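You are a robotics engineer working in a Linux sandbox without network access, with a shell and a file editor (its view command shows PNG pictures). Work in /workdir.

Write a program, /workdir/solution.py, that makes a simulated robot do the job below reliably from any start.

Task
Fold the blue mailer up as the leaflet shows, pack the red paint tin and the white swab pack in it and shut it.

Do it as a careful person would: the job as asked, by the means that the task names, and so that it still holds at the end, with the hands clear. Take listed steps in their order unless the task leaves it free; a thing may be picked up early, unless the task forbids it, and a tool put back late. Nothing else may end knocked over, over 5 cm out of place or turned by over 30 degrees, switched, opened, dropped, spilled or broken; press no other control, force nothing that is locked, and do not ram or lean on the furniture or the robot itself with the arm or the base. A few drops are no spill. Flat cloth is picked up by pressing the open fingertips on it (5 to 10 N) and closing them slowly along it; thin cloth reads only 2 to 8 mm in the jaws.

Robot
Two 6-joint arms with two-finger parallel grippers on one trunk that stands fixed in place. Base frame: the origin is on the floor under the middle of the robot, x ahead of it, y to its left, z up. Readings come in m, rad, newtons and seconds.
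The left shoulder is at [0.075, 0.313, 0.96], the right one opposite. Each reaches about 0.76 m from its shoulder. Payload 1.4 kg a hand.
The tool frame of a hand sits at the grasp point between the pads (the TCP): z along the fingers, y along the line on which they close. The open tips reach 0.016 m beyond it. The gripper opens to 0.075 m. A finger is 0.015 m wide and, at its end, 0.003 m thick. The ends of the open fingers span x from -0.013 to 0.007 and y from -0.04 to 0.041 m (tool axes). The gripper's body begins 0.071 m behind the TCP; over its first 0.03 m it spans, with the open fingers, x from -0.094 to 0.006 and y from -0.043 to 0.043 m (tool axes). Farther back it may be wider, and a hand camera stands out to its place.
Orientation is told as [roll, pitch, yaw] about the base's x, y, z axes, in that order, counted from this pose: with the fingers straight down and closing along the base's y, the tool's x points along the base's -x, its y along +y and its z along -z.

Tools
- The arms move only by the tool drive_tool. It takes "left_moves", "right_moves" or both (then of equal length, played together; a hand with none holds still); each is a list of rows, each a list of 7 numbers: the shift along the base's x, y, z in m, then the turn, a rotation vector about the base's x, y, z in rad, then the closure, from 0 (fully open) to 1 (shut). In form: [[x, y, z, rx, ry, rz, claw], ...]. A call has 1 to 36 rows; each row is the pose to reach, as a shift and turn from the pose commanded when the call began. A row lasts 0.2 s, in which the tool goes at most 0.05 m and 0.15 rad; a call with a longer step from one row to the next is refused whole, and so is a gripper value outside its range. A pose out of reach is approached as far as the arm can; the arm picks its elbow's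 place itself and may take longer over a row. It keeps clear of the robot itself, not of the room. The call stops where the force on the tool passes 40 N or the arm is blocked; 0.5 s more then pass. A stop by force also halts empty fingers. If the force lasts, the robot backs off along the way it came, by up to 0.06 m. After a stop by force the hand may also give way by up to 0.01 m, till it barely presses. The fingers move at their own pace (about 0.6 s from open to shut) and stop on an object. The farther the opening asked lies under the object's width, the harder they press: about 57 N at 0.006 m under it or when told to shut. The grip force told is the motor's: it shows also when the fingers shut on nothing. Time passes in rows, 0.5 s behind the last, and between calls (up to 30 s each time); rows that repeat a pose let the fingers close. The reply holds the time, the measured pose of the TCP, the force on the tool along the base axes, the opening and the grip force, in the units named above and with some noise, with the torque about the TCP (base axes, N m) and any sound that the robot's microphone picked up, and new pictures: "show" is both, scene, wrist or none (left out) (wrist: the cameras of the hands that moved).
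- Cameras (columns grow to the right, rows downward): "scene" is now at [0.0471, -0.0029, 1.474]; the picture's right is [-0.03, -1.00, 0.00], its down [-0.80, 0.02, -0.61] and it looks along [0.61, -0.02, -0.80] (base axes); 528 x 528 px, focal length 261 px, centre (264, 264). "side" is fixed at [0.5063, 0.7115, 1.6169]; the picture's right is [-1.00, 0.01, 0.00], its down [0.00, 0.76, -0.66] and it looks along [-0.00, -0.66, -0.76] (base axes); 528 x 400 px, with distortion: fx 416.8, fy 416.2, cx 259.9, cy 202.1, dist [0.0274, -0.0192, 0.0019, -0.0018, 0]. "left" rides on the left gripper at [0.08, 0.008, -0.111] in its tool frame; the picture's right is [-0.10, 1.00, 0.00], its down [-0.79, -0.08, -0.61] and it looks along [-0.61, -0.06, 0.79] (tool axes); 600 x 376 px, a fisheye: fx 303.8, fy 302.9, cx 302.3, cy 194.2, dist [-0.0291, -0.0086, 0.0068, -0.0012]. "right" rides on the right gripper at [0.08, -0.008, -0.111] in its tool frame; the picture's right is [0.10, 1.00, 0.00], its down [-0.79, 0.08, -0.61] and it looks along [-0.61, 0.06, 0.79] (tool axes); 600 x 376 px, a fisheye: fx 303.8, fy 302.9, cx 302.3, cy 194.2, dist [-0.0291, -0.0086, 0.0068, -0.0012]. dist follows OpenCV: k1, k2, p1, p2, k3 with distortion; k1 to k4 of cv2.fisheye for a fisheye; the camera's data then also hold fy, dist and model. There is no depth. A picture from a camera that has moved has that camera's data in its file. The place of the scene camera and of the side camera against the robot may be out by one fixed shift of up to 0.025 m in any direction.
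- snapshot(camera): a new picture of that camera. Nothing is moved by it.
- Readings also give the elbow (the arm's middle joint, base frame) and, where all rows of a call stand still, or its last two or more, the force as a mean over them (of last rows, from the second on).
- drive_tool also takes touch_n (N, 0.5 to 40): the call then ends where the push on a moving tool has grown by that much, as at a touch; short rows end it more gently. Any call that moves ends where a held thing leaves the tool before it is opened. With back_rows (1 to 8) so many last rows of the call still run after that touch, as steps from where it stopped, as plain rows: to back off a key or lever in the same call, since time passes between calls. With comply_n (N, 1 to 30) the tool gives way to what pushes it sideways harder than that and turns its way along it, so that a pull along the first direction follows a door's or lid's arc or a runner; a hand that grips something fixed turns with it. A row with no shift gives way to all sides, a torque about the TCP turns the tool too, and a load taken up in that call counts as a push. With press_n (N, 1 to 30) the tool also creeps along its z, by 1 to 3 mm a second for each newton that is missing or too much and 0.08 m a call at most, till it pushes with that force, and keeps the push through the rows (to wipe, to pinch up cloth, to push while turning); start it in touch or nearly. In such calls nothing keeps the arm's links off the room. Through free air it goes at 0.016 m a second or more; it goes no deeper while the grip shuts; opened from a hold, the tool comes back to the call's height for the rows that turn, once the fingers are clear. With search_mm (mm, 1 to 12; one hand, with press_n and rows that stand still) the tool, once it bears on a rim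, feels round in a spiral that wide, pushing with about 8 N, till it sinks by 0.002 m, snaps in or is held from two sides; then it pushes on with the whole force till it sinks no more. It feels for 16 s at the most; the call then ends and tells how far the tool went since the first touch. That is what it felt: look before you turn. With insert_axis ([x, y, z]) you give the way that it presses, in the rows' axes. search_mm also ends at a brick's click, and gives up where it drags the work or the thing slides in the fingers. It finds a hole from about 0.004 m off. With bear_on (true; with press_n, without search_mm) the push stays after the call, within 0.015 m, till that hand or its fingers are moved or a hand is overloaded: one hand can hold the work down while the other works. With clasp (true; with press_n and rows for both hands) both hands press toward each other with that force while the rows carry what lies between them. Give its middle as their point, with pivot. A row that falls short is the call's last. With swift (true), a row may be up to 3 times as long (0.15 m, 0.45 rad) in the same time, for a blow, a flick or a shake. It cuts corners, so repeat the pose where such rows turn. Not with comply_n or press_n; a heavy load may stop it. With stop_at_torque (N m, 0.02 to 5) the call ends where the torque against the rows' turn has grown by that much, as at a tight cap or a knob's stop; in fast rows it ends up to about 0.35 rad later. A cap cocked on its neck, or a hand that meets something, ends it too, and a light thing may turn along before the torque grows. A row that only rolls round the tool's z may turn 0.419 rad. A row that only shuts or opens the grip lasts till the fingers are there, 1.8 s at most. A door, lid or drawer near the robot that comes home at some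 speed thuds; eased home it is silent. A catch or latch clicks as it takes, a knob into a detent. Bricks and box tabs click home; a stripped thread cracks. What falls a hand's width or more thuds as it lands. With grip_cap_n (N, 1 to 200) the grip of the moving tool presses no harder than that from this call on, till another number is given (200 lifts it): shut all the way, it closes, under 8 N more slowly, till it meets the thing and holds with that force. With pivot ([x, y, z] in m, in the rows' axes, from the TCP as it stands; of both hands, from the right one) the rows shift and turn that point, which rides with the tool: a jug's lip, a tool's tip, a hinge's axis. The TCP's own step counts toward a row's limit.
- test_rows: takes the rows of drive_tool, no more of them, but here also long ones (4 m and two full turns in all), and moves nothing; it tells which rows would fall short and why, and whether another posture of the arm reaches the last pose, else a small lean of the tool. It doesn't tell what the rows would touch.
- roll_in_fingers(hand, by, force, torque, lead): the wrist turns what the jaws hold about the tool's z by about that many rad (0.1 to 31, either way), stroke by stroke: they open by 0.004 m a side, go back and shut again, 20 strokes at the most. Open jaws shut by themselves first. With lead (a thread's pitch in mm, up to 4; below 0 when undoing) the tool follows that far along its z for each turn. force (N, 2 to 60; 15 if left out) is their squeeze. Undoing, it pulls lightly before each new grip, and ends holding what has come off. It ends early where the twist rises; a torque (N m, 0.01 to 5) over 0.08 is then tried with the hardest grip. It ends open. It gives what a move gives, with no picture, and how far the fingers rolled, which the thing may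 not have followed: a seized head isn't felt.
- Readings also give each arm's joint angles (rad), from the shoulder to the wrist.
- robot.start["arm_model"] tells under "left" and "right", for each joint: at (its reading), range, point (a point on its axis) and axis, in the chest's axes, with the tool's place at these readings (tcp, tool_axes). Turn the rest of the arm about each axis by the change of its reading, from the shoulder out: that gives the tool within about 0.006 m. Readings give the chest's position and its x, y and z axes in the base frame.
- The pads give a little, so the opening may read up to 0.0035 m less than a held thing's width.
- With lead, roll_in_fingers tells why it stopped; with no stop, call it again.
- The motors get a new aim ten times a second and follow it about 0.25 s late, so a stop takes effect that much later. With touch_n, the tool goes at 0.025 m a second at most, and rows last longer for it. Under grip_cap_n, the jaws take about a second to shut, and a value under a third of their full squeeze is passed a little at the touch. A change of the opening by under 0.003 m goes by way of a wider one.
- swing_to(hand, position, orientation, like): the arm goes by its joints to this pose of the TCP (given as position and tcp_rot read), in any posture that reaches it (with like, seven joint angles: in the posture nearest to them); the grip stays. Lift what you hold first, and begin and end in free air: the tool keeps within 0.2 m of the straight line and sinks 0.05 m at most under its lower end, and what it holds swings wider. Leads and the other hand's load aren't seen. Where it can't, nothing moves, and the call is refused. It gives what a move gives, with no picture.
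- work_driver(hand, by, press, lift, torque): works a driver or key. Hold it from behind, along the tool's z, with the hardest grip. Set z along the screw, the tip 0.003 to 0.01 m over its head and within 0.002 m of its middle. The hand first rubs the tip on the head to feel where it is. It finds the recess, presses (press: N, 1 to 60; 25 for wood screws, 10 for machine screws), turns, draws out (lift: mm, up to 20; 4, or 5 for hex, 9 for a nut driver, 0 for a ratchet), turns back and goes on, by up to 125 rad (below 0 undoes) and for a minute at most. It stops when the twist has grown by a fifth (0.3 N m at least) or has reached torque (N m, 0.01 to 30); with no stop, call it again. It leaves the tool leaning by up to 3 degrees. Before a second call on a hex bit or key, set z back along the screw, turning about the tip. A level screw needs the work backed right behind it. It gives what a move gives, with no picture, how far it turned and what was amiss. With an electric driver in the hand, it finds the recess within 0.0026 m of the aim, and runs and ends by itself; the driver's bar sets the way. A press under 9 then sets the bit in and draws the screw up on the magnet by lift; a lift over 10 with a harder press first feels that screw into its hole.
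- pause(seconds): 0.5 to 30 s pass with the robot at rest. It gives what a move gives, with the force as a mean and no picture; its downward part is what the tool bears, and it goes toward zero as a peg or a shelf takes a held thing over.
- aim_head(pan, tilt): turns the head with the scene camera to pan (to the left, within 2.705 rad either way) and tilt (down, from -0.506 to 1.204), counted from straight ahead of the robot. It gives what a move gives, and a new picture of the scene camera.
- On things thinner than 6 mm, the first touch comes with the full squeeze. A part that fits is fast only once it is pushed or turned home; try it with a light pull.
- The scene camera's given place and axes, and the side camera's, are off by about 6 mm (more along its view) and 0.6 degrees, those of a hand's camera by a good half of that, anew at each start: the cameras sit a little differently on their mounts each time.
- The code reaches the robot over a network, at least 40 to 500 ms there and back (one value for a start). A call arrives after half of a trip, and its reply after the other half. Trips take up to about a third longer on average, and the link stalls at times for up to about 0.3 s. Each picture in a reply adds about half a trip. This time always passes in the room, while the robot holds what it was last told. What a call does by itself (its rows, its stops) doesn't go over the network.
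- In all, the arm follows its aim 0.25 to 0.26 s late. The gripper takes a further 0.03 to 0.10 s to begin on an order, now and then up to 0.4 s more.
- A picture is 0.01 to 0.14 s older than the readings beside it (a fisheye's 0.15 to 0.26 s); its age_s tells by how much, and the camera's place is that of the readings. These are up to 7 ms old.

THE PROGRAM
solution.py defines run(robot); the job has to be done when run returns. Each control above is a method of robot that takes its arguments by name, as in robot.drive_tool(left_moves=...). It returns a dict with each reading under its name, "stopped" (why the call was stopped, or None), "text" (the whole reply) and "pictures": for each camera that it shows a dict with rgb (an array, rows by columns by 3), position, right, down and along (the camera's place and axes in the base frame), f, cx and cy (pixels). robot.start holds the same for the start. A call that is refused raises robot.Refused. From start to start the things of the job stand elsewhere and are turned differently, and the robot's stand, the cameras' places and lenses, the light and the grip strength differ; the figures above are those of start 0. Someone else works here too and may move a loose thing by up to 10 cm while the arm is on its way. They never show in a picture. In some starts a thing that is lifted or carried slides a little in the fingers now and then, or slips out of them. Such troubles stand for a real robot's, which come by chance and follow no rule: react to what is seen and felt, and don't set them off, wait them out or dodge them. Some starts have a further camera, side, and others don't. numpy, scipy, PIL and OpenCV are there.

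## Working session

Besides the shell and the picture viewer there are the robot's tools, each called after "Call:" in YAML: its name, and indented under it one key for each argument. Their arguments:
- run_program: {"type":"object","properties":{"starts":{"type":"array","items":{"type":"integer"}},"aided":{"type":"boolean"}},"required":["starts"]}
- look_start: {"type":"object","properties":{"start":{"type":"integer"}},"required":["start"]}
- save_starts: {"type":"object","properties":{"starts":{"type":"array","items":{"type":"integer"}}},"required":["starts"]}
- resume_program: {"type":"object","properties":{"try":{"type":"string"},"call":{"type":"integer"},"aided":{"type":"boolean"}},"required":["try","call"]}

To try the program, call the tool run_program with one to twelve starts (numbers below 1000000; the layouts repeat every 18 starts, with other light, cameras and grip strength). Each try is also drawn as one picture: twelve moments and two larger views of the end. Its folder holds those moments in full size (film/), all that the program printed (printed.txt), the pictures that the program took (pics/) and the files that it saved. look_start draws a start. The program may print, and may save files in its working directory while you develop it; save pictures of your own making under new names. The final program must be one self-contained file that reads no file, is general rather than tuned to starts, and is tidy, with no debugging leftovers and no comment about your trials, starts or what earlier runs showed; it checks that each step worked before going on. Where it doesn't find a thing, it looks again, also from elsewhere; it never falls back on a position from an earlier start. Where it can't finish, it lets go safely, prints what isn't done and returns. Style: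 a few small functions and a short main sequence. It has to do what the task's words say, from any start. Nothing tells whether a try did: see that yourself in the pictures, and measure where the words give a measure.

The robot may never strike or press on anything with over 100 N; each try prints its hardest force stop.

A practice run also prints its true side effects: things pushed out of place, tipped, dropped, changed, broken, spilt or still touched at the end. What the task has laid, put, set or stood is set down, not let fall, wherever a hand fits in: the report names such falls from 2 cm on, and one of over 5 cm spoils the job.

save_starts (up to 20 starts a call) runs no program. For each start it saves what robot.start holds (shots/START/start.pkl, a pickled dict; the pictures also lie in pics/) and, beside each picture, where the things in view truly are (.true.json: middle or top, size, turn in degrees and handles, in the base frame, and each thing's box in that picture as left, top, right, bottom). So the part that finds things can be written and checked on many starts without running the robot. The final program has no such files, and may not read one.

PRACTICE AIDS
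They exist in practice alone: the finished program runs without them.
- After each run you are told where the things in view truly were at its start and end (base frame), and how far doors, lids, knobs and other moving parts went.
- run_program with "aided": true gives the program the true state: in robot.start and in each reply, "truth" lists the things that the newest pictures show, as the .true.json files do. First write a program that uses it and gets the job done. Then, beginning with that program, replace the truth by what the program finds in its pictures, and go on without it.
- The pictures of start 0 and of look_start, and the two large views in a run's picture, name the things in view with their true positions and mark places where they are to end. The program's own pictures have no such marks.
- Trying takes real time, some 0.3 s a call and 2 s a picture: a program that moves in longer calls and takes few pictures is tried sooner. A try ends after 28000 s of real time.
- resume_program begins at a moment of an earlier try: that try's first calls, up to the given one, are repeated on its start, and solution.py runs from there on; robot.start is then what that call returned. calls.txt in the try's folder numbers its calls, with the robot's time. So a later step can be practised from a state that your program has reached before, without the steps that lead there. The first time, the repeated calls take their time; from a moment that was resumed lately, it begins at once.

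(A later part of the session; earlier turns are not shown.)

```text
truly, at the start (base frame, m): blue mailer middle [0.432, -0.026, 0.741], turned -100.0 degrees; red paint tin middle [0.636, 0.208, 0.749], turned -156.0 degrees; blue mailer inside top [0.436, -0.026, 0.743], turned -100.0 degrees; white swab pack middle [0.397, -0.401, 0.75], turned -31.0 degrees; blue mailer right front ear middle [0.322, -0.129, 0.741], turned to -0.0 degrees (shut 90.0, open 0.0); blue mailer right wall top middle [0.402, -0.19, 0.741], turned to 0.0 degrees (shut 90.0, open 0.0); blue mailer right inner wall middle [0.396, -0.224, 0.741], turned to 0.0 degrees (shut 90.0, open 0.0); blue mailer right outer wall middle [0.409, -0.154, 0.741], turned to -0.0 degrees (shut 90.0, open 0.0); blue mailer front wall middle [0.342, -0.009, 0.741], turned to 0.0 degrees (shut 90.0, open 0.0); blue mailer right back ear middle [0.499, -0.161, 0.741], turned to 0.0 degrees (shut 90.0, open 0.0); blue mailer back wall middle [0.522, -0.042, 0.741], turned to -0.0 degrees (shut 90.0, open 0.0); blue mailer left inner wall middle [0.468, 0.173, 0.741], turned to 0.0 degrees (shut 90.0, open 0.0); blue mailer left front ear middle [0.365, 0.11, 0.741], turned to -0.0 degrees (shut 90.0, open 0.0); blue mailer left wall top middle [0.461, 0.139, 0.741], turned to 0.0 degrees (shut 90.0, open 0.0); blue mailer right lid wing middle [0.591, -0.167, 0.741], turned to 0.0 degrees (shut 90.0, open 0.0); blue mailer left outer wall middle [0.455, 0.103, 0.741], turned to -0.0 degrees (shut 90.0, open 0.0)
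truly, at the end (base frame, m): blue mailer middle [0.383, -0.025, 0.741], turned -86.0 degrees; red paint tin middle [0.484, 0.293, 0.749], turned 180.0 degrees; blue mailer inside top [0.387, -0.024, 0.743], turned -86.0 degrees; white swab pack middle [0.481, -0.337, 0.75], turned -1.0 degrees; blue mailer right inner wall middle [0.397, -0.226, 0.742], turned to 0.0 degrees (shut 90.0, open 0.0); blue mailer left inner wall middle [0.368, 0.177, 0.742], turned to -0.0 degrees (shut 90.0, open 0.0); blue mailer right wall top middle [0.395, -0.191, 0.742], turned to 0.0 degrees (shut 90.0, open 0.0); blue mailer left wall top middle [0.371, 0.142, 0.742], turned to 1.0 degrees (shut 90.0, open 0.0); blue mailer right outer wall middle [0.392, -0.155, 0.742], turned to 0.2 degrees (shut 90.0, open 0.0); blue mailer left outer wall middle [0.373, 0.106, 0.742], turned to 0.2 degrees (shut 90.0, open 0.0); blue mailer right front ear middle [0.33, -0.125, 0.782], turned to 86.6 degrees (shut 90.0, open 0.0); blue mailer left front ear middle [0.295, 0.091, 0.765], turned to 1.2 degrees (shut 90.0, open 0.0); blue mailer right back ear middle [0.446, -0.115, 0.782], turned to 89.1 degrees (shut 90.0, open 0.0); blue mailer left back ear middle [0.451, 0.102, 0.767], turned to 0.2 degrees (shut 90.0, open 0.0); blue mailer right lid wing middle [0.515, -0.124, 0.846], turned to 24.8 degrees (shut 90.0, open 0.0); blue mailer left lid wing middle [0.507, 0.096, 0.84], turned to 0.3 degrees (shut 90.0, open 0.0)
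truly, parts that move: blue mailer right front ear turns from 90 (shut) to 0 (open) degrees: -0 at the start, -0 to 171.9 on the way, 86.6 at the end; blue mailer right wall top turns from 90 (shut) to 0 (open) degrees: 0 at the start, 0 to 0.1 on the way, 0 at the end; blue mailer right inner wall turns from 90 (shut) to 0 (open) degrees: 0 at the start, 0 to 0.1 on the way, 0 at the end; blue mailer right outer wall turns from 90 (shut) to 0 (open) degrees: -0 at the start, -0 to 0.3 on the way, 0.2 at the end; blue mailer front wall turns from 90 (shut) to 0 (open) degrees: 0 at the start, 0 to 86.6 on the way, 48.2 at the end; blue mailer right back ear turns from 90 (shut) to 0 (open) degrees: 0 at the start, -3.9 to 171.9 on the way, 89.1 at the end; blue mailer back wall turns from 90 (shut) to 0 (open) degrees: -0 at the start, -0 to 138.7 on the way, 53.4 at the end; blue mailer left inner wall turns from 90 (shut) to 0 (open) degrees: 0 at the start, 0 to 0 on the way, -0 at the end
Not done: the left ears are not folded in

start 4: the program ran to its end; ended at 298 s after 147 calls; force stops 0; side effects: kit box front is still touched; picture: runs/074_start4/film.png
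truly, at the start (base frame, m): blue mailer middle [0.381, -0.094, 0.741], turned -108.0 degrees; red paint tin middle [0.504, 0.193, 0.749], turned -19.0 degrees; blue mailer inside top [0.385, -0.095, 0.743], turned -108.0 degrees; white swab pack middle [0.539, -0.479, 0.75], turned 26.0 degrees; blue mailer right wall top middle [0.33, -0.253, 0.741], turned to 0.0 degrees (shut 90.0, open 0.0); blue mailer right outer wall middle [0.341, -0.218, 0.741], turned to -0.0 degrees (shut 90.0, open 0.0); blue mailer right inner wall middle [0.319, -0.286, 0.741], turned to 0.0 degrees (shut 90.0, open 0.0); blue mailer right back ear middle [0.43, -0.237, 0.741], turned to 0.0 degrees (shut 90.0, open 0.0); blue mailer right front ear middle [0.258, -0.181, 0.741], turned to -0.0 degrees (shut 90.0, open 0.0); blue mailer right lid wing middle [0.52, -0.256, 0.741], turned to 0.0 degrees (shut 90.0, open 0.0); blue mailer back wall middle [0.469, -0.122, 0.741], turned to -0.0 degrees (shut 90.0, open 0.0); blue mailer front wall middle [0.295, -0.066, 0.741], turned to 0.0 degrees (shut 90.0, open 0.0); measuring jug middle [0.62, 0.6, 0.982], turned 100.0 degrees; blue mailer lid middle [0.554, -0.15, 0.741], turned to -0.0 degrees (shut 90.0, open 0.0); sponge middle [0.5, 0.76, 0.926]; blue mailer left back ear middle [0.505, -0.006, 0.741], turned to 0.0 degrees (shut 90.0, open 0.0)
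truly, at the end (base frame, m): blue mailer middle [0.36, -0.109, 0.741], turned -95.0 degrees; red paint tin middle [0.463, 0.224, 0.749], turned -1.0 degrees; blue mailer inside top [0.364, -0.109, 0.743], turned -95.0 degrees; white swab pack middle [0.453, -0.405, 0.75], turned -1.0 degrees; blue mailer right front ear middle [0.316, -0.202, 0.775], turned to 87.5 degrees (shut 90.0, open 0.0); blue mailer left inner wall middle [0.372, 0.041, 0.83], turned to 1.4 degrees (shut 90.0, open 0.0); blue mailer front wall middle [0.297, -0.104, 0.774], turned to 83.4 degrees (shut 90.0, open 0.0); blue mailer left wall top middle [0.371, 0.029, 0.797], turned to 16.6 degrees (shut 90.0, open 0.0); blue mailer right outer wall middle [0.349, -0.239, 0.742], turned to 0.5 degrees (shut 90.0, open 0.0); blue mailer right back ear middle [0.399, -0.209, 0.78], turned to 87.0 degrees (shut 90.0, open 0.0); blue mailer right wall top middle [0.347, -0.275, 0.742], turned to 0.0 degrees (shut 90.0, open 0.0); blue mailer left outer wall middle [0.37, 0.009, 0.768], turned to 52.9 degrees (shut 90.0, open 0.0); blue mailer left front ear middle [0.331, -0.008, 0.775], turned to 83.4 degrees (shut 90.0, open 0.0); blue mailer right inner wall middle [0.344, -0.31, 0.742], turned to 0.0 degrees (shut 90.0, open 0.0); blue mailer left lid wing middle [0.474, -0.007, 0.855], turned to 1.2 degrees (shut 90.0, open 0.0); blue mailer left back ear middle [0.414, -0.018, 0.78], turned to 90.8 degrees (shut 90.0, open 0.0)
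truly, parts that move: blue mailer right wall top turns from 90 (shut) to 0 (open) degrees: 0 at the start, 0 to 0 on the way, 0 at the end; blue mailer right outer wall turns from 90 (shut) to 0 (open) degrees: -0 at the start, -0 to 0.9 on the way, 0.5 at the end; blue mailer right inner wall turns from 90 (shut) to 0 (open) degrees: 0 at the start, 0 to 0 on the way, 0 at the end; blue mailer right back ear turns from 90 (shut) to 0 (open) degrees: 0 at the start, -4.5 to 167.6 on the way, 87 at the end; blue mailer right front ear turns from 90 (shut) to 0 (open) degrees: -0 at the start, -0 to 171 on the way, 87.5 at the end; blue mailer right lid wing turns from 90 (shut) to 0 (open) degrees: 0 at the start, 0 to 55.1 on the way, 25 at the end; blue mailer back wall turns from 90 (shut) to 0 (open) degrees: -0 at the start, -0 to 139 on the way, 67.2 at the end; blue mailer front wall turns from 90 (shut) to 0 (open) degrees: 0 at the start, 0 to 86.6 on the way, 83.4 at the end
Not done: the left side wall is not locked

start 5: the program ran to its end; ended at 273 s after 145 calls; force stops 1, the hardest at 40 N; side effects: none; picture: runs/074_start5/film.png
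truly, at the start (base frame, m): blue mailer middle [0.426, -0.192, 0.741], turned -102.0 degrees; red paint tin middle [0.59, 0.192, 0.749], turned -26.0 degrees; blue mailer inside top [0.43, -0.193, 0.743], turned -102.0 degrees; white swab pack middle [0.512, -0.47, 0.75], turned -49.0 degrees; blue mailer right inner wall middle [0.383, -0.39, 0.741], turned to 0.0 degrees (shut 90.0, open 0.0); blue mailer right wall top middle [0.391, -0.355, 0.741], turned to 0.0 degrees (shut 90.0, open 0.0); blue mailer right front ear middle [0.312, -0.291, 0.741], turned to -0.0 degrees (shut 90.0, open 0.0); blue mailer right outer wall middle [0.398, -0.32, 0.741], turned to -0.0 degrees (shut 90.0, open 0.0); measuring jug middle [0.67, 0.55, 0.982], turned 100.0 degrees; sponge middle [0.55, 0.71, 0.926]; blue mailer right back ear middle [0.488, -0.33, 0.741], turned to 0.0 degrees (shut 90.0, open 0.0)
truly, at the end (base frame, m): blue mailer middle [0.37, -0.124, 0.742], turned -89.0 degrees; red paint tin middle [0.474, 0.193, 0.749], turned -1.0 degrees; blue mailer inside top [0.374, -0.124, 0.743], turned -89.0 degrees; white swab pack middle [0.469, -0.486, 0.75], turned -1.0 degrees; blue mailer left inner wall middle [0.365, 0.078, 0.743], turned to 0.3 degrees (shut 90.0, open 0.0); blue mailer right inner wall middle [0.375, -0.326, 0.742], turned to 0.5 degrees (shut 90.0, open 0.0); blue mailer left wall top middle [0.365, 0.042, 0.742], turned to 1.1 degrees (shut 90.0, open 0.0); blue mailer right wall top middle [0.374, -0.291, 0.742], turned to 0.3 degrees (shut 90.0, open 0.0); blue mailer left outer wall middle [0.366, 0.007, 0.742], turned to 0.3 degrees (shut 90.0, open 0.0); blue mailer right outer wall middle [0.373, -0.255, 0.742], turned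 to -0.0 degrees (shut 90.0, open 0.0); blue mailer right front ear middle [0.312, -0.224, 0.782], turned to 84.0 degrees (shut 90.0, open 0.0); blue mailer left front ear middle [0.287, -0.005, 0.765], turned to 1.1 degrees (shut 90.0, open 0.0); blue mailer right back ear middle [0.424, -0.219, 0.782], turned to 87.1 degrees (shut 90.0, open 0.0); blue mailer left back ear middle [0.441, -0.001, 0.769], turned to 0.7 degrees (shut 90.0, open 0.0); blue mailer right lid wing middle [0.485, -0.23, 0.853], turned to 25.3 degrees (shut 90.0, open 0.0); blue mailer left lid wing middle [0.488, -0.01, 0.848], turned to 1.3 degrees (shut 90.0, open 0.0)
truly, parts that move: blue mailer right inner wall turns from 90 (shut) to 0 (open) degrees: 0 at the start, 0 to 1 on the way, 0.5 at the end; blue mailer right wall top turns from 90 (shut) to 0 (open) degrees: 0 at the start, 0 to 0.9 on the way, 0.3 at the end; blue mailer right front ear turns from 90 (shut) to 0 (open) degrees: -0 at the start, -0.1 to 168.2 on the way, 84 at the end; blue mailer right outer wall turns from 90 (shut) to 0 (open) degrees: -0 at the start, -0 to 0.9 on the way, -0 at the end; blue mailer right back ear turns from 90 (shut) to 0 (open) degrees: 0 at the start, -4.1 to 169.1 on the way, 87.1 at the end; blue mailer left inner wall turns from 90 (shut) to 0 (open) degrees: 0 at the start, 0 to 0.3 on the way, 0.3 at the end; blue mailer left front ear turns from 90 (shut) to 0 (open) degrees: -0 at the start, -0.1 to 1.2 on the way, 1.1 at the end; blue mailer front wall turns from 90 (shut) to 0 (open) degrees: 0 at the start, -0.1 to 86.5 on the way, 47.7 at the end
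Not done: the left ears are not folded in

start 7: the program ran to its end; ended at 302 s after 140 calls; force stops 1, the hardest at 40 N; side effects: none; picture: runs/074_start7/film.png
truly, at the start (base frame, m): blue mailer middle [0.33, -0.05, 0.741], turned -125.0 degrees; red paint tin middle [0.36, 0.312, 0.749], turned -61.0 degrees; blue mailer inside top [0.333, -0.052, 0.743], turned -125.0 degrees; white swab pack middle [0.571, -0.321, 0.75], turned -64.0 degrees; blue mailer left front ear middle [0.325, 0.101, 0.741], turned to -0.0 degrees (shut 90.0, open 0.0); blue mailer left outer wall middle [0.405, 0.057, 0.741], turned to -0.0 degrees (shut 90.0, open 0.0); blue mailer left wall top middle [0.425, 0.087, 0.741], turned to 0.0 degrees (shut 90.0, open 0.0); blue mailer front wall middle [0.255, 0.002, 0.741], turned to 0.0 degrees (shut 90.0, open 0.0); blue mailer left inner wall middle [0.445, 0.116, 0.741], turned to 0.0 degrees (shut 90.0, open 0.0); blue mailer left back ear middle [0.473, -0.002, 0.741], turned to 0.0 degrees (shut 90.0, open 0.0); blue mailer back wall middle [0.405, -0.103, 0.741], turned to -0.0 degrees (shut 90.0, open 0.0); blue mailer right front ear middle [0.186, -0.098, 0.741], turned to -0.0 degrees (shut 90.0, open 0.0); blue mailer right outer wall middle [0.254, -0.157, 0.741], turned to -0.0 degrees (shut 90.0, open 0.0); blue mailer left lid wing middle [0.542, -0.063, 0.741], turned to 0.0 degrees (shut 90.0, open 0.0); blue mailer right inner wall middle [0.214, -0.216, 0.741], turned to 0.0 degrees (shut 90.0, open 0.0); blue mailer right wall top middle [0.234, -0.187, 0.741], turned to 0.0 degrees (shut 90.0, open 0.0)
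truly, at the end (base frame, m): blue mailer middle [0.37, -0.063, 0.741], turned -87.0 degrees; red paint tin middle [0.446, 0.255, 0.749], turned -1.0 degrees; blue mailer inside top [0.373, -0.063, 0.743], turned -87.0 degrees; white swab pack middle [0.447, -0.374, 0.75], turned 0.0 degrees; blue mailer left inner wall middle [0.358, 0.139, 0.743], turned to -0.0 degrees (shut 90.0, open 0.0); blue mailer right inner wall middle [0.381, -0.265, 0.742], turned to 0.2 degrees (shut 90.0, open 0.0); blue mailer left wall top middle [0.36, 0.103, 0.742], turned to 1.1 degrees (shut 90.0, open 0.0); blue mailer right wall top middle [0.379, -0.23, 0.742], turned to 0.2 degrees (shut 90.0, open 0.0); blue mailer left outer wall middle [0.362, 0.068, 0.742], turned to 0.4 degrees (shut 90.0, open 0.0); blue mailer right outer wall middle [0.377, -0.194, 0.742], turned to 0.1 degrees (shut 90.0, open 0.0); blue mailer right front ear middle [0.315, -0.161, 0.782], turned to 90.6 degrees (shut 90.0, open 0.0); blue mailer left front ear middle [0.284, 0.054, 0.765], turned to 1.2 degrees (shut 90.0, open 0.0); blue mailer left back ear middle [0.439, 0.062, 0.767], turned to 0.2 degrees (shut 90.0, open 0.0); blue mailer right back ear middle [0.429, -0.155, 0.782], turned to 89.1 degrees (shut 90.0, open 0.0); blue mailer right lid wing middle [0.494, -0.165, 0.849], turned to 25.4 degrees (shut 90.0, open 0.0); blue mailer left lid wing middle [0.491, 0.055, 0.844], turned to 0.0 degrees (shut 90.0, open 0.0)
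truly, parts that move: blue mailer left front ear turns from 90 (shut) to 0 (open) degrees: -0 at the start, -0 to 1.3 on the way, 1.2 at the end; blue mailer left outer wall turns from 90 (shut) to 0 (open) degrees: -0 at the start, -0.1 to 0.6 on the way, 0.4 at the end; blue mailer left wall top turns from 90 (shut) to 0 (open) degrees: 0 at the start, 0 to 2.3 on the way, 1.1 at the end; blue mailer front wall turns from 90 (shut) to 0 (open) degrees: 0 at the start, 0 to 87.5 on the way, 48.5 at the end; blue mailer left inner wall turns from 90 (shut) to 0 (open) degrees: 0 at the start, 0 to 0 on the way, -0 at the end; blue mailer left back ear turns from 90 (shut) to 0 (open) degrees: 0 at the start, -6.3 to 1.1 on the way, 0.2 at the end; blue mailer back wall turns from 90 (shut) to 0 (open) degrees: -0 at the start, -0 to 139.6 on the way, 56.1 at the end; blue mailer right front ear turns from 90 (shut) to 0 (open) degrees: -0 at the start, -0 to 172 on the way, 90.6 at the end
Not done: the left ears are not folded in

start 9: the program ran to its end; ended at 225 s after 128 calls; force stops 1, the hardest at 40 N; side effects: none; picture: runs/074_start9/film.png
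truly, at the start (base frame, m): blue mailer middle [0.291, 0.026, 0.741], turned -127.0 degrees; red paint tin middle [0.37, 0.338, 0.749], turned 151.0 degrees; blue mailer inside top [0.294, 0.023, 0.743], turned -127.0 degrees; white swab pack middle [0.255, -0.275, 0.75], turned 14.0 degrees; blue mailer right back ear middle [0.289, -0.126, 0.741], turned to 0.0 degrees (shut 90.0, open 0.0); blue mailer back wall middle [0.364, -0.03, 0.741], turned to -0.0 degrees (shut 90.0, open 0.0); blue mailer right lid wing middle [0.368, -0.173, 0.741], turned to 0.0 degrees (shut 90.0, open 0.0); blue mailer lid middle [0.435, -0.084, 0.741], turned to -0.0 degrees (shut 90.0, open 0.0); blue mailer right outer wall middle [0.211, -0.079, 0.741], turned to -0.0 degrees (shut 90.0, open 0.0); blue mailer right wall top middle [0.19, -0.107, 0.741], turned to 0.0 degrees (shut 90.0, open 0.0); blue mailer left front ear middle [0.292, 0.177, 0.741], turned to -0.0 degrees (shut 90.0, open 0.0); blue mailer right inner wall middle [0.168, -0.135, 0.741], turned to 0.0 degrees (shut 90.0, open 0.0); blue mailer tuck flap middle [0.504, -0.136, 0.741], turned to -0.0 degrees (shut 90.0, open 0.0); blue mailer left outer wall middle [0.37, 0.13, 0.741], turned to -0.0 degrees (shut 90.0, open 0.0); blue mailer left wall top middle [0.391, 0.158, 0.741], turned to 0.0 degrees (shut 90.0, open 0.0); blue mailer right front ear middle [0.145, -0.016, 0.741], turned to -0.0 degrees (shut 90.0, open 0.0)
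truly, at the end (base frame, m): blue mailer middle [0.383, -0.006, 0.741], turned -93.0 degrees; red paint tin middle [0.488, 0.305, 0.749], turned 173.0 degrees; blue mailer inside top [0.387, -0.006, 0.743], turned -93.0 degrees; white swab pack middle [0.437, -0.319, 0.75], turned -1.0 degrees; blue mailer left inner wall middle [0.395, 0.196, 0.743], turned to 0.0 degrees (shut 90.0, open 0.0); blue mailer right inner wall middle [0.371, -0.208, 0.742], turned to -0.0 degrees (shut 90.0, open 0.0); blue mailer left wall top middle [0.393, 0.161, 0.742], turned to 1.0 degrees (shut 90.0, open 0.0); blue mailer right wall top middle [0.373, -0.173, 0.742], turned to -0.0 degrees (shut 90.0, open 0.0); blue mailer left outer wall middle [0.391, 0.125, 0.742], turned to 0.3 degrees (shut 90.0, open 0.0); blue mailer right outer wall middle [0.375, -0.137, 0.742], turned to 0.0 degrees (shut 90.0, open 0.0); blue mailer left front ear middle [0.311, 0.12, 0.765], turned to 1.2 degrees (shut 90.0, open 0.0); blue mailer right front ear middle [0.296, -0.122, 0.765], turned to 0.1 degrees (shut 90.0, open 0.0); blue mailer left back ear middle [0.469, 0.11, 0.766], turned to 0.1 degrees (shut 90.0, open 0.0); blue mailer right back ear middle [0.454, -0.132, 0.766], turned to 0.2 degrees (shut 90.0, open 0.0); blue mailer right lid wing middle [0.498, -0.114, 0.85], turned to 54.5 degrees (shut 90.0, open 0.0); blue mailer left lid wing middle [0.526, 0.097, 0.837], turned to 0.4 degrees (shut 90.0, open 0.0)
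truly, parts that move: blue mailer right back ear turns from 90 (shut) to 0 (open) degrees: 0 at the start, -5.3 to 0.2 on the way, 0.2 at the end; blue mailer back wall turns from 90 (shut) to 0 (open) degrees: -0 at the start, -0 to 139.6 on the way, 51.3 at the end; blue mailer right lid wing turns from 90 (shut) to 0 (open) degrees: 0 at the start, 0 to 109.6 on the way, 54.5 at the end; blue mailer lid turns from 90 (shut) to 0 (open) degrees: -0 at the start, -0.7 to 12.2 on the way, -0.7 at the end; blue mailer right outer wall turns from 90 (shut) to 0 (open) degrees: -0 at the start, -0 to 0.2 on the way, 0 at the end; blue mailer right wall top turns from 90 (shut) to 0 (open) degrees: 0 at the start, 0 to 0 on the way, -0 at the end; blue mailer left front ear turns from 90 (shut) to 0 (open) degrees: -0 at the start, -0 to 1.2 on the way, 1.2 at the end; blue mailer right inner wall turns from 90 (shut) to 0 (open) degrees: 0 at the start, 0 to 0 on the way, -0 at the end
Not done: the right ears are not folded in

start 11: the program ran to its end; ended at 390 s after 168 calls; force stops 0; side effects: kit box front is still touched; picture: runs/074_start11/film.png
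truly, at the start (base frame, m): blue mailer middle [0.296, -0.025, 0.741], turned -75.0 degrees; red paint tin middle [0.351, 0.33, 0.749], turned -66.0 degrees; blue mailer inside top [0.3, -0.024, 0.743], turned -75.0 degrees; white swab pack middle [0.414, -0.356, 0.75], turned 127.0 degrees; blue mailer right outer wall middle [0.331, -0.152, 0.741], turned to -0.0 degrees (shut 90.0, open 0.0); blue mailer right wall top middle [0.34, -0.186, 0.741], turned to 0.0 degrees (shut 90.0, open 0.0); blue mailer right inner wall middle [0.35, -0.22, 0.741], turned to 0.0 degrees (shut 90.0, open 0.0); blue mailer right back ear middle [0.415, -0.118, 0.741], turned to 0.0 degrees (shut 90.0, open 0.0); blue mailer left outer wall middle [0.262, 0.101, 0.741], turned to -0.0 degrees (shut 90.0, open 0.0); blue mailer right front ear middle [0.241, -0.166, 0.741], turned to -0.0 degrees (shut 90.0, open 0.0); blue mailer left wall top middle [0.252, 0.135, 0.741], turned to 0.0 degrees (shut 90.0, open 0.0); blue mailer left front ear middle [0.177, 0.068, 0.741], turned to -0.0 degrees (shut 90.0, open 0.0); blue mailer left inner wall middle [0.243, 0.169, 0.741], turned to 0.0 degrees (shut 90.0, open 0.0); blue mailer left back ear middle [0.351, 0.115, 0.741], turned to 0.0 degrees (shut 90.0, open 0.0); blue mailer right lid wing middle [0.501, -0.084, 0.741], turned to 0.0 degrees (shut 90.0, open 0.0); blue mailer back wall middle [0.385, -0.001, 0.741], turned to -0.0 degrees (shut 90.0, open 0.0)
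truly, at the end (base frame, m): blue mailer middle [0.371, -0.036, 0.741], turned -95.0 degrees; red paint tin middle [0.411, 0.293, 0.749], turned 0.0 degrees; blue mailer inside top [0.375, -0.036, 0.743], turned -95.0 degrees; white swab pack middle [0.413, -0.338, 0.75], turned 179.0 degrees; blue mailer right front ear middle [0.327, -0.127, 0.775], turned to 92.2 degrees (shut 90.0, open 0.0); blue mailer left inner wall middle [0.384, 0.113, 0.83], turned to 1.4 degrees (shut 90.0, open 0.0); blue mailer front wall middle [0.309, -0.031, 0.774], turned to 83.7 degrees (shut 90.0, open 0.0); blue mailer right outer wall middle [0.36, -0.167, 0.742], turned to 0.1 degrees (shut 90.0, open 0.0); blue mailer left wall top middle [0.383, 0.102, 0.797], turned to 17.0 degrees (shut 90.0, open 0.0); blue mailer right back ear middle [0.408, -0.134, 0.78], turned to 91.5 degrees (shut 90.0, open 0.0); blue mailer right wall top middle [0.357, -0.202, 0.742], turned to 0.1 degrees (shut 90.0, open 0.0); blue mailer left outer wall middle [0.381, 0.081, 0.768], turned to 53.1 degrees (shut 90.0, open 0.0); blue mailer left lid wing middle [0.481, 0.066, 0.857], turned to 1.2 degrees (shut 90.0, open 0.0); blue mailer left front ear middle [0.343, 0.06, 0.775], turned to 93.1 degrees (shut 90.0, open 0.0); blue mailer right inner wall middle [0.354, -0.237, 0.742], turned to 0.1 degrees (shut 90.0, open 0.0); blue mailer back wall middle [0.441, -0.042, 0.772], turned to 69.6 degrees (shut 90.0, open 0.0)
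truly, parts that move: blue mailer right outer wall turns from 90 (shut) to 0 (open) degrees: -0 at the start, -0 to 0.2 on the way, 0.1 at the end; blue mailer right wall top turns from 90 (shut) to 0 (open) degrees: 0 at the start, 0 to 0.1 on the way, 0.1 at the end; blue mailer right inner wall turns from 90 (shut) to 0 (open) degrees: 0 at the start, 0 to 0.1 on the way, 0.1 at the end; blue mailer right back ear turns from 90 (shut) to 0 (open) degrees: 0 at the start, -6.2 to 171.2 on the way, 91.5 at the end; blue mailer left outer wall turns from 90 (shut) to 0 (open) degrees: -0 at the start, -0.1 to 94.5 on the way, 53.1 at the end; blue mailer right front ear turns from 90 (shut) to 0 (open) degrees: -0 at the start, -0 to 171.9 on the way, 92.2 at the end; blue mailer left wall top turns from 90 (shut) to 0 (open) degrees: 0 at the start, 0 to 35.4 on the way, 17 at the end; blue mailer left front ear turns from 90 (shut) to 0 (open) degrees: -0 at the start, -0 to 165.9 on the way, 93.1 at the end
Not done: the left side wall is not locked

start 13: the program ran to its end; ended at 335 s after 156 calls; force stops 0; side effects: kit box front is still touched; picture: runs/074_start13/film.png
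truly, at the start (base frame, m): blue mailer middle [0.439, -0.055, 0.741], turned -84.0 degrees; red paint tin middle [0.586, 0.311, 0.749], turned -91.0 degrees; blue mailer inside top [0.443, -0.055, 0.743], turned -84.0 degrees; white swab pack middle [0.619, -0.37, 0.75], turned -122.0 degrees; blue mailer right inner wall middle [0.459, -0.256, 0.741], turned to 0.0 degrees (shut 90.0, open 0.0); blue mailer left inner wall middle [0.418, 0.146, 0.741], turned to 0.0 degrees (shut 90.0, open 0.0); blue mailer right front ear middle [0.361, -0.185, 0.741], turned to -0.0 degrees (shut 90.0, open 0.0); blue mailer right wall top middle [0.455, -0.221, 0.741], turned to 0.0 degrees (shut 90.0, open 0.0); blue mailer left wall top middle [0.422, 0.111, 0.741], turned to 0.0 degrees (shut 90.0, open 0.0); measuring jug middle [0.67, 0.65, 0.982], turned 100.0 degrees
truly, at the end (base frame, m): blue mailer middle [0.389, -0.061, 0.741], turned -93.0 degrees; red paint tin middle [0.493, 0.269, 0.749], turned 179.0 degrees; blue mailer inside top [0.393, -0.061, 0.743], turned -93.0 degrees; white swab pack middle [0.48, -0.363, 0.75], turned -179.0 degrees; blue mailer right front ear middle [0.346, -0.154, 0.776], turned to 88.4 degrees (shut 90.0, open 0.0); blue mailer left inner wall middle [0.397, 0.088, 0.831], turned to 1.4 degrees (shut 90.0, open 0.0); blue mailer front wall middle [0.325, -0.057, 0.773], turned to 81.6 degrees (shut 90.0, open 0.0); blue mailer left wall top middle [0.396, 0.076, 0.798], turned to 15.1 degrees (shut 90.0, open 0.0); blue mailer right outer wall middle [0.382, -0.191, 0.742], turned to 0.6 degrees (shut 90.0, open 0.0); blue mailer right back ear middle [0.431, -0.159, 0.781], turned to 88.5 degrees (shut 90.0, open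 0.0); blue mailer right wall top middle [0.38, -0.227, 0.742], turned to 0.0 degrees (shut 90.0, open 0.0); blue mailer left outer wall middle [0.395, 0.057, 0.768], turned to 54.5 degrees (shut 90.0, open 0.0); blue mailer left front ear middle [0.357, 0.038, 0.776], turned to 85.3 degrees (shut 90.0, open 0.0); blue mailer right inner wall middle [0.378, -0.262, 0.743], turned to 0.0 degrees (shut 90.0, open 0.0); blue mailer left back ear middle [0.442, 0.031, 0.781], turned to 92.1 degrees (shut 90.0, open 0.0); blue mailer left lid wing middle [0.503, 0.044, 0.854], turned to 1.2 degrees (shut 90.0, open 0.0)
truly, parts that move: blue mailer right inner wall turns from 90 (shut) to 0 (open) degrees: 0 at the start, 0 to 0.1 on the way, 0 at the end; blue mailer left inner wall turns from 90 (shut) to 0 (open) degrees: 0 at the start, 0 to 12.6 on the way, 1.4 at the end; blue mailer right front ear turns from 90 (shut) to 0 (open) degrees: -0 at the start, -0 to 167.8 on the way, 88.4 at the end; blue mailer right wall top turns from 90 (shut) to 0 (open) degrees: 0 at the start, 0 to 0.1 on the way, 0 at the end; blue mailer left wall top turns from 90 (shut) to 0 (open) degrees: 0 at the start, 0 to 33.1 on the way, 15.1 at the end; blue mailer right outer wall turns from 90 (shut) to 0 (open) degrees: -0 at the start, -0 to 0.8 on the way, 0.6 at the end; blue mailer left outer wall turns from 90 (shut) to 0 (open) degrees: -0 at the start, -0.1 to 97.2 on the way, 54.5 at the end; blue mailer left front ear turns from 90 (shut) to 0 (open) degrees: -0 at the start, -0 to 162.2 on the way, 85.3 at the end
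Not done: the left side wall is not locked

start 15: the program ran to its end; ended at 207 s after 120 calls; force stops 0; side effects: none; picture: runs/074_start15/film.png
truly, at the start (base frame, m): blue mailer middle [0.284, -0.054, 0.741], turned -54.0 degrees; red paint tin middle [0.442, 0.273, 0.749], turned -134.0 degrees; blue mailer inside top [0.288, -0.052, 0.743], turned -54.0 degrees; white swab pack middle [0.258, -0.412, 0.75], turned -158.0 degrees; blue mailer right front ear middle [0.282, -0.205, 0.741], turned to -0.0 degrees (shut 90.0, open 0.0); blue mailer right wall top middle [0.382, -0.19, 0.741], turned to 0.0 degrees (shut 90.0, open 0.0); blue mailer right outer wall middle [0.361, -0.16, 0.741], turned to -0.0 degrees (shut 90.0, open 0.0); blue mailer right inner wall middle [0.403, -0.218, 0.741], turned to 0.0 degrees (shut 90.0, open 0.0); blue mailer left back ear middle [0.286, 0.097, 0.741], turned to 0.0 degrees (shut 90.0, open 0.0); blue mailer left outer wall middle [0.207, 0.052, 0.741], turned to -0.0 degrees (shut 90.0, open 0.0); blue mailer left wall top middle [0.186, 0.081, 0.741], turned to 0.0 degrees (shut 90.0, open 0.0); blue mailer left inner wall middle [0.166, 0.109, 0.741], turned to 0.0 degrees (shut 90.0, open 0.0); blue mailer front wall middle [0.21, -0.108, 0.741], turned to 0.0 degrees (shut 90.0, open 0.0); blue mailer left lid wing middle [0.367, 0.142, 0.741], turned to 0.0 degrees (shut 90.0, open 0.0); blue mailer back wall middle [0.359, -0.001, 0.741], turned to -0.0 degrees (shut 90.0, open 0.0); blue mailer right back ear middle [0.428, -0.1, 0.741], turned to 0.0 degrees (shut 90.0, open 0.0)
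truly, at the end (base frame, m): blue mailer middle [0.253, -0.053, 0.742], turned -93.0 degrees; red paint tin middle [0.397, 0.268, 0.749], turned 180.0 degrees; blue mailer inside top [0.257, -0.053, 0.743], turned -93.0 degrees; white swab pack middle [0.394, -0.364, 0.75], turned 180.0 degrees; blue mailer right inner wall middle [0.242, -0.255, 0.742], turned to 0.0 degrees (shut 90.0, open 0.0); blue mailer right wall top middle [0.244, -0.22, 0.742], turned to 0.1 degrees (shut 90.0, open 0.0); blue mailer right outer wall middle [0.246, -0.184, 0.742], turned to 0.0 degrees (shut 90.0, open 0.0); blue mailer left wall top middle [0.262, 0.114, 0.742], turned to 0.2 degrees (shut 90.0, open 0.0); blue mailer left inner wall middle [0.264, 0.149, 0.742], turned to 0.1 degrees (shut 90.0, open 0.0); blue mailer left outer wall middle [0.26, 0.078, 0.742], turned to 0.4 degrees (shut 90.0, open 0.0); blue mailer right front ear middle [0.157, -0.169, 0.742], turned to 0.0 degrees (shut 90.0, open 0.0); blue mailer right back ear middle [0.337, -0.179, 0.742], turned to 0.2 degrees (shut 90.0, open 0.0); blue mailer left back ear middle [0.35, 0.063, 0.742], turned to 0.8 degrees (shut 90.0, open 0.0); blue mailer left front ear middle [0.17, 0.073, 0.742], turned to 1.2 degrees (shut 90.0, open 0.0); blue mailer left lid wing middle [0.441, 0.048, 0.742], turned to 0.2 degrees (shut 90.0, open 0.0); blue mailer right lid wing middle [0.429, -0.168, 0.757], turned to 39.5 degrees (shut 90.0, open 0.0)
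truly, parts that move: blue mailer right front ear turns from 90 (shut) to 0 (open) degrees: -0 at the start, -0 to -0 on the way, 0 at the end; blue mailer right wall top turns from 90 (shut) to 0 (open) degrees: 0 at the start, 0 to 0.1 on the way, 0.1 at the end; blue mailer right outer wall turns from 90 (shut) to 0 (open) degrees: -0 at the start, -0.1 to 0.2 on the way, 0 at the end; blue mailer right inner wall turns from 90 (shut) to 0 (open) degrees: 0 at the start, 0 to 0 on the way, 0 at the end; blue mailer left back ear turns from 90 (shut) to 0 (open) degrees: 0 at the start, 0 to 5.3 on the way, 0.8 at the end; blue mailer left outer wall turns from 90 (shut) to 0 (open) degrees: -0 at the start, -0 to 0.4 on the way, 0.4 at the end; blue mailer left wall top turns from 90 (shut) to 0 (open) degrees: 0 at the start, 0 to 0.3 on the way, 0.2 at the end; blue mailer left inner wall turns from 90 (shut) to 0 (open) degrees: 0 at the start, 0 to 0.1 on the way, 0.1 at the end
Not done: the back wall is not raised

start 16: the program ran to its end; ended at 246 s after 131 calls; force stops 1, the hardest at 40 N; side effects: none; picture: runs/074_start16/film.png
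truly, at the start (base frame, m): blue mailer middle [0.321, -0.111, 0.741], turned -84.0 degrees; red paint tin middle [0.44, 0.133, 0.749], turned 76.0 degrees; blue mailer inside top [0.325, -0.11, 0.743], turned -84.0 degrees; white swab pack middle [0.331, -0.417, 0.75], turned -56.0 degrees; blue mailer right wall top middle [0.339, -0.277, 0.741], turned to 0.0 degrees (shut 90.0, open 0.0); blue mailer right inner wall middle [0.343, -0.312, 0.741], turned to 0.0 degrees (shut 90.0, open 0.0); blue mailer right outer wall middle [0.335, -0.241, 0.741], turned to -0.0 degrees (shut 90.0, open 0.0); blue mailer right back ear middle [0.424, -0.222, 0.741], turned to 0.0 degrees (shut 90.0, open 0.0); blue mailer right front ear middle [0.244, -0.241, 0.741], turned to -0.0 degrees (shut 90.0, open 0.0); blue mailer right lid wing middle [0.514, -0.202, 0.741], turned to 0.0 degrees (shut 90.0, open 0.0); blue mailer back wall middle [0.412, -0.101, 0.741], turned to -0.0 degrees (shut 90.0, open 0.0); blue mailer front wall middle [0.231, -0.12, 0.741], turned to 0.0 degrees (shut 90.0, open 0.0); measuring jug middle [0.57, 0.55, 0.982], turned 100.0 degrees; blue mailer lid middle [0.502, -0.092, 0.741], turned to -0.0 degrees (shut 90.0, open 0.0); sponge middle [0.45, 0.71, 0.926]; blue mailer left inner wall middle [0.3, 0.09, 0.741], turned to 0.0 degrees (shut 90.0, open 0.0)
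truly, at the end (base frame, m): blue mailer middle [0.362, -0.112, 0.741], turned -88.0 degrees; red paint tin middle [0.432, 0.205, 0.749], turned -1.0 degrees; blue mailer inside top [0.366, -0.112, 0.743], turned -88.0 degrees; white swab pack middle [0.433, -0.428, 0.75], turned 0.0 degrees; blue mailer left inner wall middle [0.355, 0.089, 0.743], turned to -0.0 degrees (shut 90.0, open 0.0); blue mailer right inner wall middle [0.369, -0.314, 0.742], turned to 0.1 degrees (shut 90.0, open 0.0); blue mailer left wall top middle [0.356, 0.054, 0.742], turned to 1.1 degrees (shut 90.0, open 0.0); blue mailer right wall top middle [0.368, -0.279, 0.742], turned to 0.1 degrees (shut 90.0, open 0.0); blue mailer left outer wall middle [0.357, 0.018, 0.742], turned to 0.4 degrees (shut 90.0, open 0.0); blue mailer right outer wall middle [0.367, -0.243, 0.742], turned to 0.1 degrees (shut 90.0, open 0.0); blue mailer right front ear middle [0.305, -0.212, 0.782], turned to 85.0 degrees (shut 90.0, open 0.0); blue mailer left front ear middle [0.278, 0.006, 0.765], turned to 1.2 degrees (shut 90.0, open 0.0); blue mailer right back ear middle [0.422, -0.207, 0.782], turned to 86.0 degrees (shut 90.0, open 0.0); blue mailer left back ear middle [0.435, 0.011, 0.767], turned to 0.4 degrees (shut 90.0, open 0.0); blue mailer right lid wing middle [0.491, -0.217, 0.846], turned to 24.9 degrees (shut 90.0, open 0.0); blue mailer left lid wing middle [0.491, 0.003, 0.84], turned to 0.0 degrees (shut 90.0, open 0.0)
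truly, parts that move: blue mailer right wall top turns from 90 (shut) to 0 (open) degrees: 0 at the start, 0 to 0.1 on the way, 0.1 at the end; blue mailer right inner wall turns from 90 (shut) to 0 (open) degrees: 0 at the start, 0 to 0.1 on the way, 0.1 at the end; blue mailer right outer wall turns from 90 (shut) to 0 (open) degrees: -0 at the start, -0 to 0.1 on the way, 0.1 at the end; blue mailer right back ear turns from 90 (shut) to 0 (open) degrees: 0 at the start, -4.6 to 166.8 on the way, 86 at the end; blue mailer right front ear turns from 90 (shut) to 0 (open) degrees: -0 at the start, -0 to 172 on the way, 85 at the end; blue mailer right lid wing turns from 90 (shut) to 0 (open) degrees: 0 at the start, 0 to 54.5 on the way, 24.9 at the end; blue mailer back wall turns from 90 (shut) to 0 (open) degrees: -0 at the start, -0 to 139.5 on the way, 53.1 at the end; blue mailer front wall turns from 90 (shut) to 0 (open) degrees: 0 at the start, 0 to 86.5 on the way, 48.1 at the end
Not done: the left ears are not folded in
```

```bash
cd /workdir; for s in 8 14 0 1 4 5 7 9 11 13 15 16; do echo -n "$s: "; grep '^t=' runs/074_start$s/out.txt | tail -1 | cut -d' ' -f1; done; grep -v '^t=' runs/074_start8/out.txt | cut -c1-170 | tail -32
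```

```text
8: t=313.9/1176
14: t=391.9/1346
0: t=277.8/889
1: t=246.9/770
4: t=298.2/1091
5: t=272.6/859
7: t=300.6/937
9: t=224.4/658
11: t=389.8/1396
13: t=335.0/1185
15: t=206.3/547
16: t=245.4/761
NOW 46
SNAP 99 297 -23 -95.0 rw=8
LOOK 101 rs [97,215]0.96 [289. -20. -95.] T 297 -23 -95.0 
SNAP 116 300 -19 -91.0 back=97 lid=4 rw=24
SNAP 134 300 -19 -91.0 back=140 lbe=-6 lid=13 rbe=-5
LOOK 148 lrs [140,143,192]0.97 [293. -17. -91.] T 300 -19 -91.0 lbe=0/-1 rbe=0/-1
== raise_front_wall
LOOK 160 lrs [161,140,186]0.90 [162,131,179]0.90 [301. -13. -92.] T 331 -20 -91.0 base=56/59
LOOK 174 rs [144,235]0.94 [349.  -5. -91.] T 357 -10 -91.0 front=86/86 base=0/0
== fold_ears right
SNAP 185 357 -10 -91.0 back=51 lid=0 rbe=172
SNAP 197 359 -8 -90.0 rbe=89 rfe=167
LOOK 201 rs [168,250]0.94 [351.  -6. -90.] T 359 -8 -90.0 rfe=81/86
== fold_ears left
LOOK 212 ls [181,253]0.95 [354.  -4. -91.] T 361 -8 -91.0 rfe=81/86
SNAP 225 358 -6 -91.0 back=47 lbe=172
SNAP 236 360 -8 -92.0 lbe=90 lfe=167
LOOK 240 ls [148,257]0.94 [352.  -2. -92.] T 360 -8 -92.0 lfe=72/85 rfe=80/86
== roll_side left True
SNAP 265 372 -9 -93.0 lo=37 lw=7
LOOK 280 s [191]0.88 [189]0.88 [364.  -4. -92.] T 372 -9 -92.0 lfe=63/88 lw=0/3 lo=86/82 lt=-0/4 li=0/3 rfe=80/86
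SNAP 284 378 -16 -96.0 li=5 lo=90 lt=7
SNAP 286 378 -16 -96.0 back=72 lbe=95 lfe=108 lt=11
SNAP 290 378 -15 -95.0 lfe=101
SNAP 291 378 -20 -96.0 lbe=100 lfe=144 li=8 lo=94 lt=16
SNAP 295 379 -20 -96.0 back=67 lbe=96 lfe=117 li=12 lt=20
SNAP 297 379 -20 -96.0 lbe=101 lfe=139 lt=30
SNAP 300 379 -21 -96.0 lbe=97 lfe=114 li=7 lt=24
SNAP 302 379 -21 -96.0 lbe=102 lfe=136 li=10 lt=33
SNAP 306 379 -22 -96.0 lbe=96 lfe=108 li=6 lt=25
SNAP 308 379 -22 -96.0 lbe=102 lfe=132 li=10 lt=35
TROUBLE the left side wall is not locked
```

```bash
cd /workdir; grep -n -B9 -A14 '>>' runs/074_start1/out.txt | cut -c1-200 | tail -50; for s in 0 5 7 16 9; do echo "-- $s"; grep -B2 '>>' runs/074_start$s/out.txt | cut -c1-230|head -8; done
```

```text
85-t=182.2/590 L -62,-58,40 e -1,4,0 F 2,1,-13 w2
86-== fold_ears left
87-t=185.2/601 L e 1,3,2 R 64,-62,42 e 2,-1,-1 F 0,0,-2 w30
88-t=186.6/607 R 64,-60,42 e 2,1,-2 F 0,-1,-2 w2
89-t=187.8/611 L -60,-58,43 e 1,2,2 F 1,2,0 w30
90-t=191.3/623 L -206,-1,107 e -1,-1,-3 F 0,1,-1 w0
91-LOOK 191 ls [164,254]0.93 [370. -21. -90.] T 368 -23 -91.0 rfe=82/88
92-t=193.9/637 R 63,-61,40 e 2,1,-2 F -1,-1,-8 w2
93-t=198.0/653 L -155,112,7 e 0,0,0 F -1,0,1 w0
94:   >> stopped in row 18 (left hand): the force on the tool passed its limit at 40 N (the readings are from after the stop); the commanded pose is now the measured one []
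95-MISHAP a hand was stopped
96-t=199.0/657 L -160,112,5 e -4,1,-2 F -1,1,0 w0
97-t=202.2/669 L -277,101,77 e -9,2,-4 F -3,5,0 w0
98-t=205.0/680 L -215,4,107 e -10,4,-3 F -1,-3,1 w0
99-t=206.0/683 R 63,-64,39 e 2,-2,-1 F 0,1,1 w22
100-t=209.0/689 R 163,-69,125 e 2,-2,-2 F 1,2,1 w22
101-t=211.0/693 R 208,-4,107 e 3,-4,-3 F 0,3,0 w0
102-LOOK 211 lrs [117,154,254]0.94 [383. -22. -86.] T 383 -25 -86.0 
103-t=215.4/708 R 90,-118,88 e 0,0,0 F 1,0,1 w60 MISS 3
104:   >> stopped in row 10 (right hand): the arm was blocked (arm near the robot's body); the commanded pose is now the measured one ["right hand out of reach, approached as far as the arm can: row 1
105-MISHAP a hand was stopped
106-t=216.4/710 L -216,2,106 e 0,0,0 F 0,-1,-1 w0
107-t=219.4/715 L -293,-22,200 e 1,0,1 F -1,-1,2 w0
108-t=222.0/720 L -206,1,109 e -1,1,-1 F 3,2,0 w0
109-t=223.0/722 R 91,-119,88 e 2,-1,-1 F 1,0,2 w60
110-t=226.0/728 R 187,-155,162 e 0,-1,-3 F 1,-1,2 w60
111-t=229.0/733 R 206,-2,107 e 1,-2,-3 F -1,3,0 w0
112-LOOK 229 lrs [121,143,276]0.95 [383. -22. -86.] T 383 -25 -86.0 
113-t=233.0/746 R 96,-121,88 e 0,0,0 F 1,1,-1 w60 MISS 3
114:   >> stopped in row 10 (right hand): the arm was blocked (arm near the robot's body); the commanded pose is now the measured one ["right hand out of reach, approached as far as the arm can: row 9
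115-MISHAP a hand was stopped
116-t=234.0/748 L -206,2,108 e 0,0,-1 F 0,1,0 w0
117-t=237.0/753 L -282,-22,202 e 1,0,0 F -1,1,2 w0
118-t=239.6/758 L -205,0,109 e 0,0,-1 F 1,0,-2 w0
119-t=240.6/759 R 98,-122,86 e 2,-2,-3 F 0,1,2 w60
120-t=243.7/763 R 195,-156,163 e 1,0,-3 F 0,0,2 w60
121-t=246.9/770 R 206,-1,108 e 1,-1,-2 F -1,2,2 w0
122-LOOK 247 lrs [120,143,275]0.95 [383. -22. -86.] T 383 -25 -86.0 
123-TROUBLE the left ears are not folded in
-- 0
t=210.0/681 R 63,-62,42 e 2,2,-1 F 0,-2,-8 w2
t=214.5/700 L -142,108,10 e 0,0,0 F -1,2,-1 w0
   >> stopped in row 18 (left hand): the force on the tool passed its limit at 40 N (the readings are from after the stop); the commanded pose is now the measured one []
--
LOOK 228 lrs [135,128,268]0.97 [388.   0. -87.] T 392 0 -87.0 rfe=86/83
t=233.1/755 R 78,-119,80 e 0,0,0 F 1,0,0 w60
   >> stopped in row 11 (right hand): the arm was blocked (arm near the robot's body); the commanded pose is now the measured one ["right hand out of reach, approached as far as the arm can: row 10 (row 10: the arm would meet the 
--
-- 5
SPAN -2
t=67.2/203 R 119,-116,1 e 9,18,1 F -9,-1,-1 w47 L -171,-159,3 e 13,34,3 F 5,-2,0 w46
   >>  ["left hand out of reach, approached as far as the arm can: row 13 (row 13: the arm would meet the robot's body; short by 0.007 m and 0.017 rad)"]
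--
t=218.7/717 R 63,-61,38 e 3,2,-3 F 0,-1,-4 w2
t=223.0/736 L -128,109,9 e 0,0,0 F 0,1,-1 w0
   >> stopped in row 18 (left hand): the force on the tool passed its limit at 40 N (the readings are from after the stop); the commanded pose is now the measured one []
--
-- 7
t=239.0/783 R 64,-62,38 e 3,1,-3 F -3,-1,-6 w2
t=243.4/800 L -144,105,7 e 0,0,0 F 0,0,-1 w0
   >> stopped in row 17 (left hand): the force on the tool passed its limit at 40 N (the readings are from after the stop); the commanded pose is now the measured one []
--
LOOK 258 lrs [126,132,244]0.96 [369. -61. -86.] T 370 -63 -87.0 
t=263.8/861 R 85,-119,86 e 0,0,0 F 1,0,0 w60 MISS 7
   >> stopped in row 10 (right hand): the arm was blocked (arm near the robot's body); the commanded pose is now the measured one ["right hand out of reach, approached as far as the arm can: row 10 (row 10: the arm would meet the 
--
-- 16
t=193.4/631 R 62,-62,40 e 2,2,-2 F 1,1,-10 w2
t=197.0/647 L -170,107,9 e 0,0,0 F 1,-1,0 w0
   >> stopped in row 15 (left hand): the force on the tool passed its limit at 40 N (the readings are from after the stop); the commanded pose is now the measured one []
--
LOOK 210 lrs [132,148,241]0.96 [ 370. -109.  -87.] T 362 -112 -88.0 rfe=80/85
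t=213.7/696 R 99,-116,95 e 0,0,0 F 2,0,0 w60 MISS 11
   >> stopped in row 9 (right hand): the arm was blocked (arm near the robot's body); the commanded pose is now the measured one []
--
-- 9
== fold_ears right
t=176.7/542 R 166,112,6 e 0,0,0 F 0,-1,-1 w0
   >> stopped in row 16 (right hand): the force on the tool passed its limit at 40 N (the readings are from after the stop); the commanded pose is now the measured one []
--
LOOK 189 lrs [128,133,190]0.97 [371.  -2. -93.] T 383 -6 -93.0 
t=193.2/590 L -91,-118,87 e 0,0,0 F 0,0,1 w60 MISS 2
   >> stopped in row 10 (left hand): the arm was blocked (arm near the robot's body); the commanded pose is now the measured one ["left hand out of reach, approached as far as the arm can: row 10 (row 10: the arm would meet the ro
--
```

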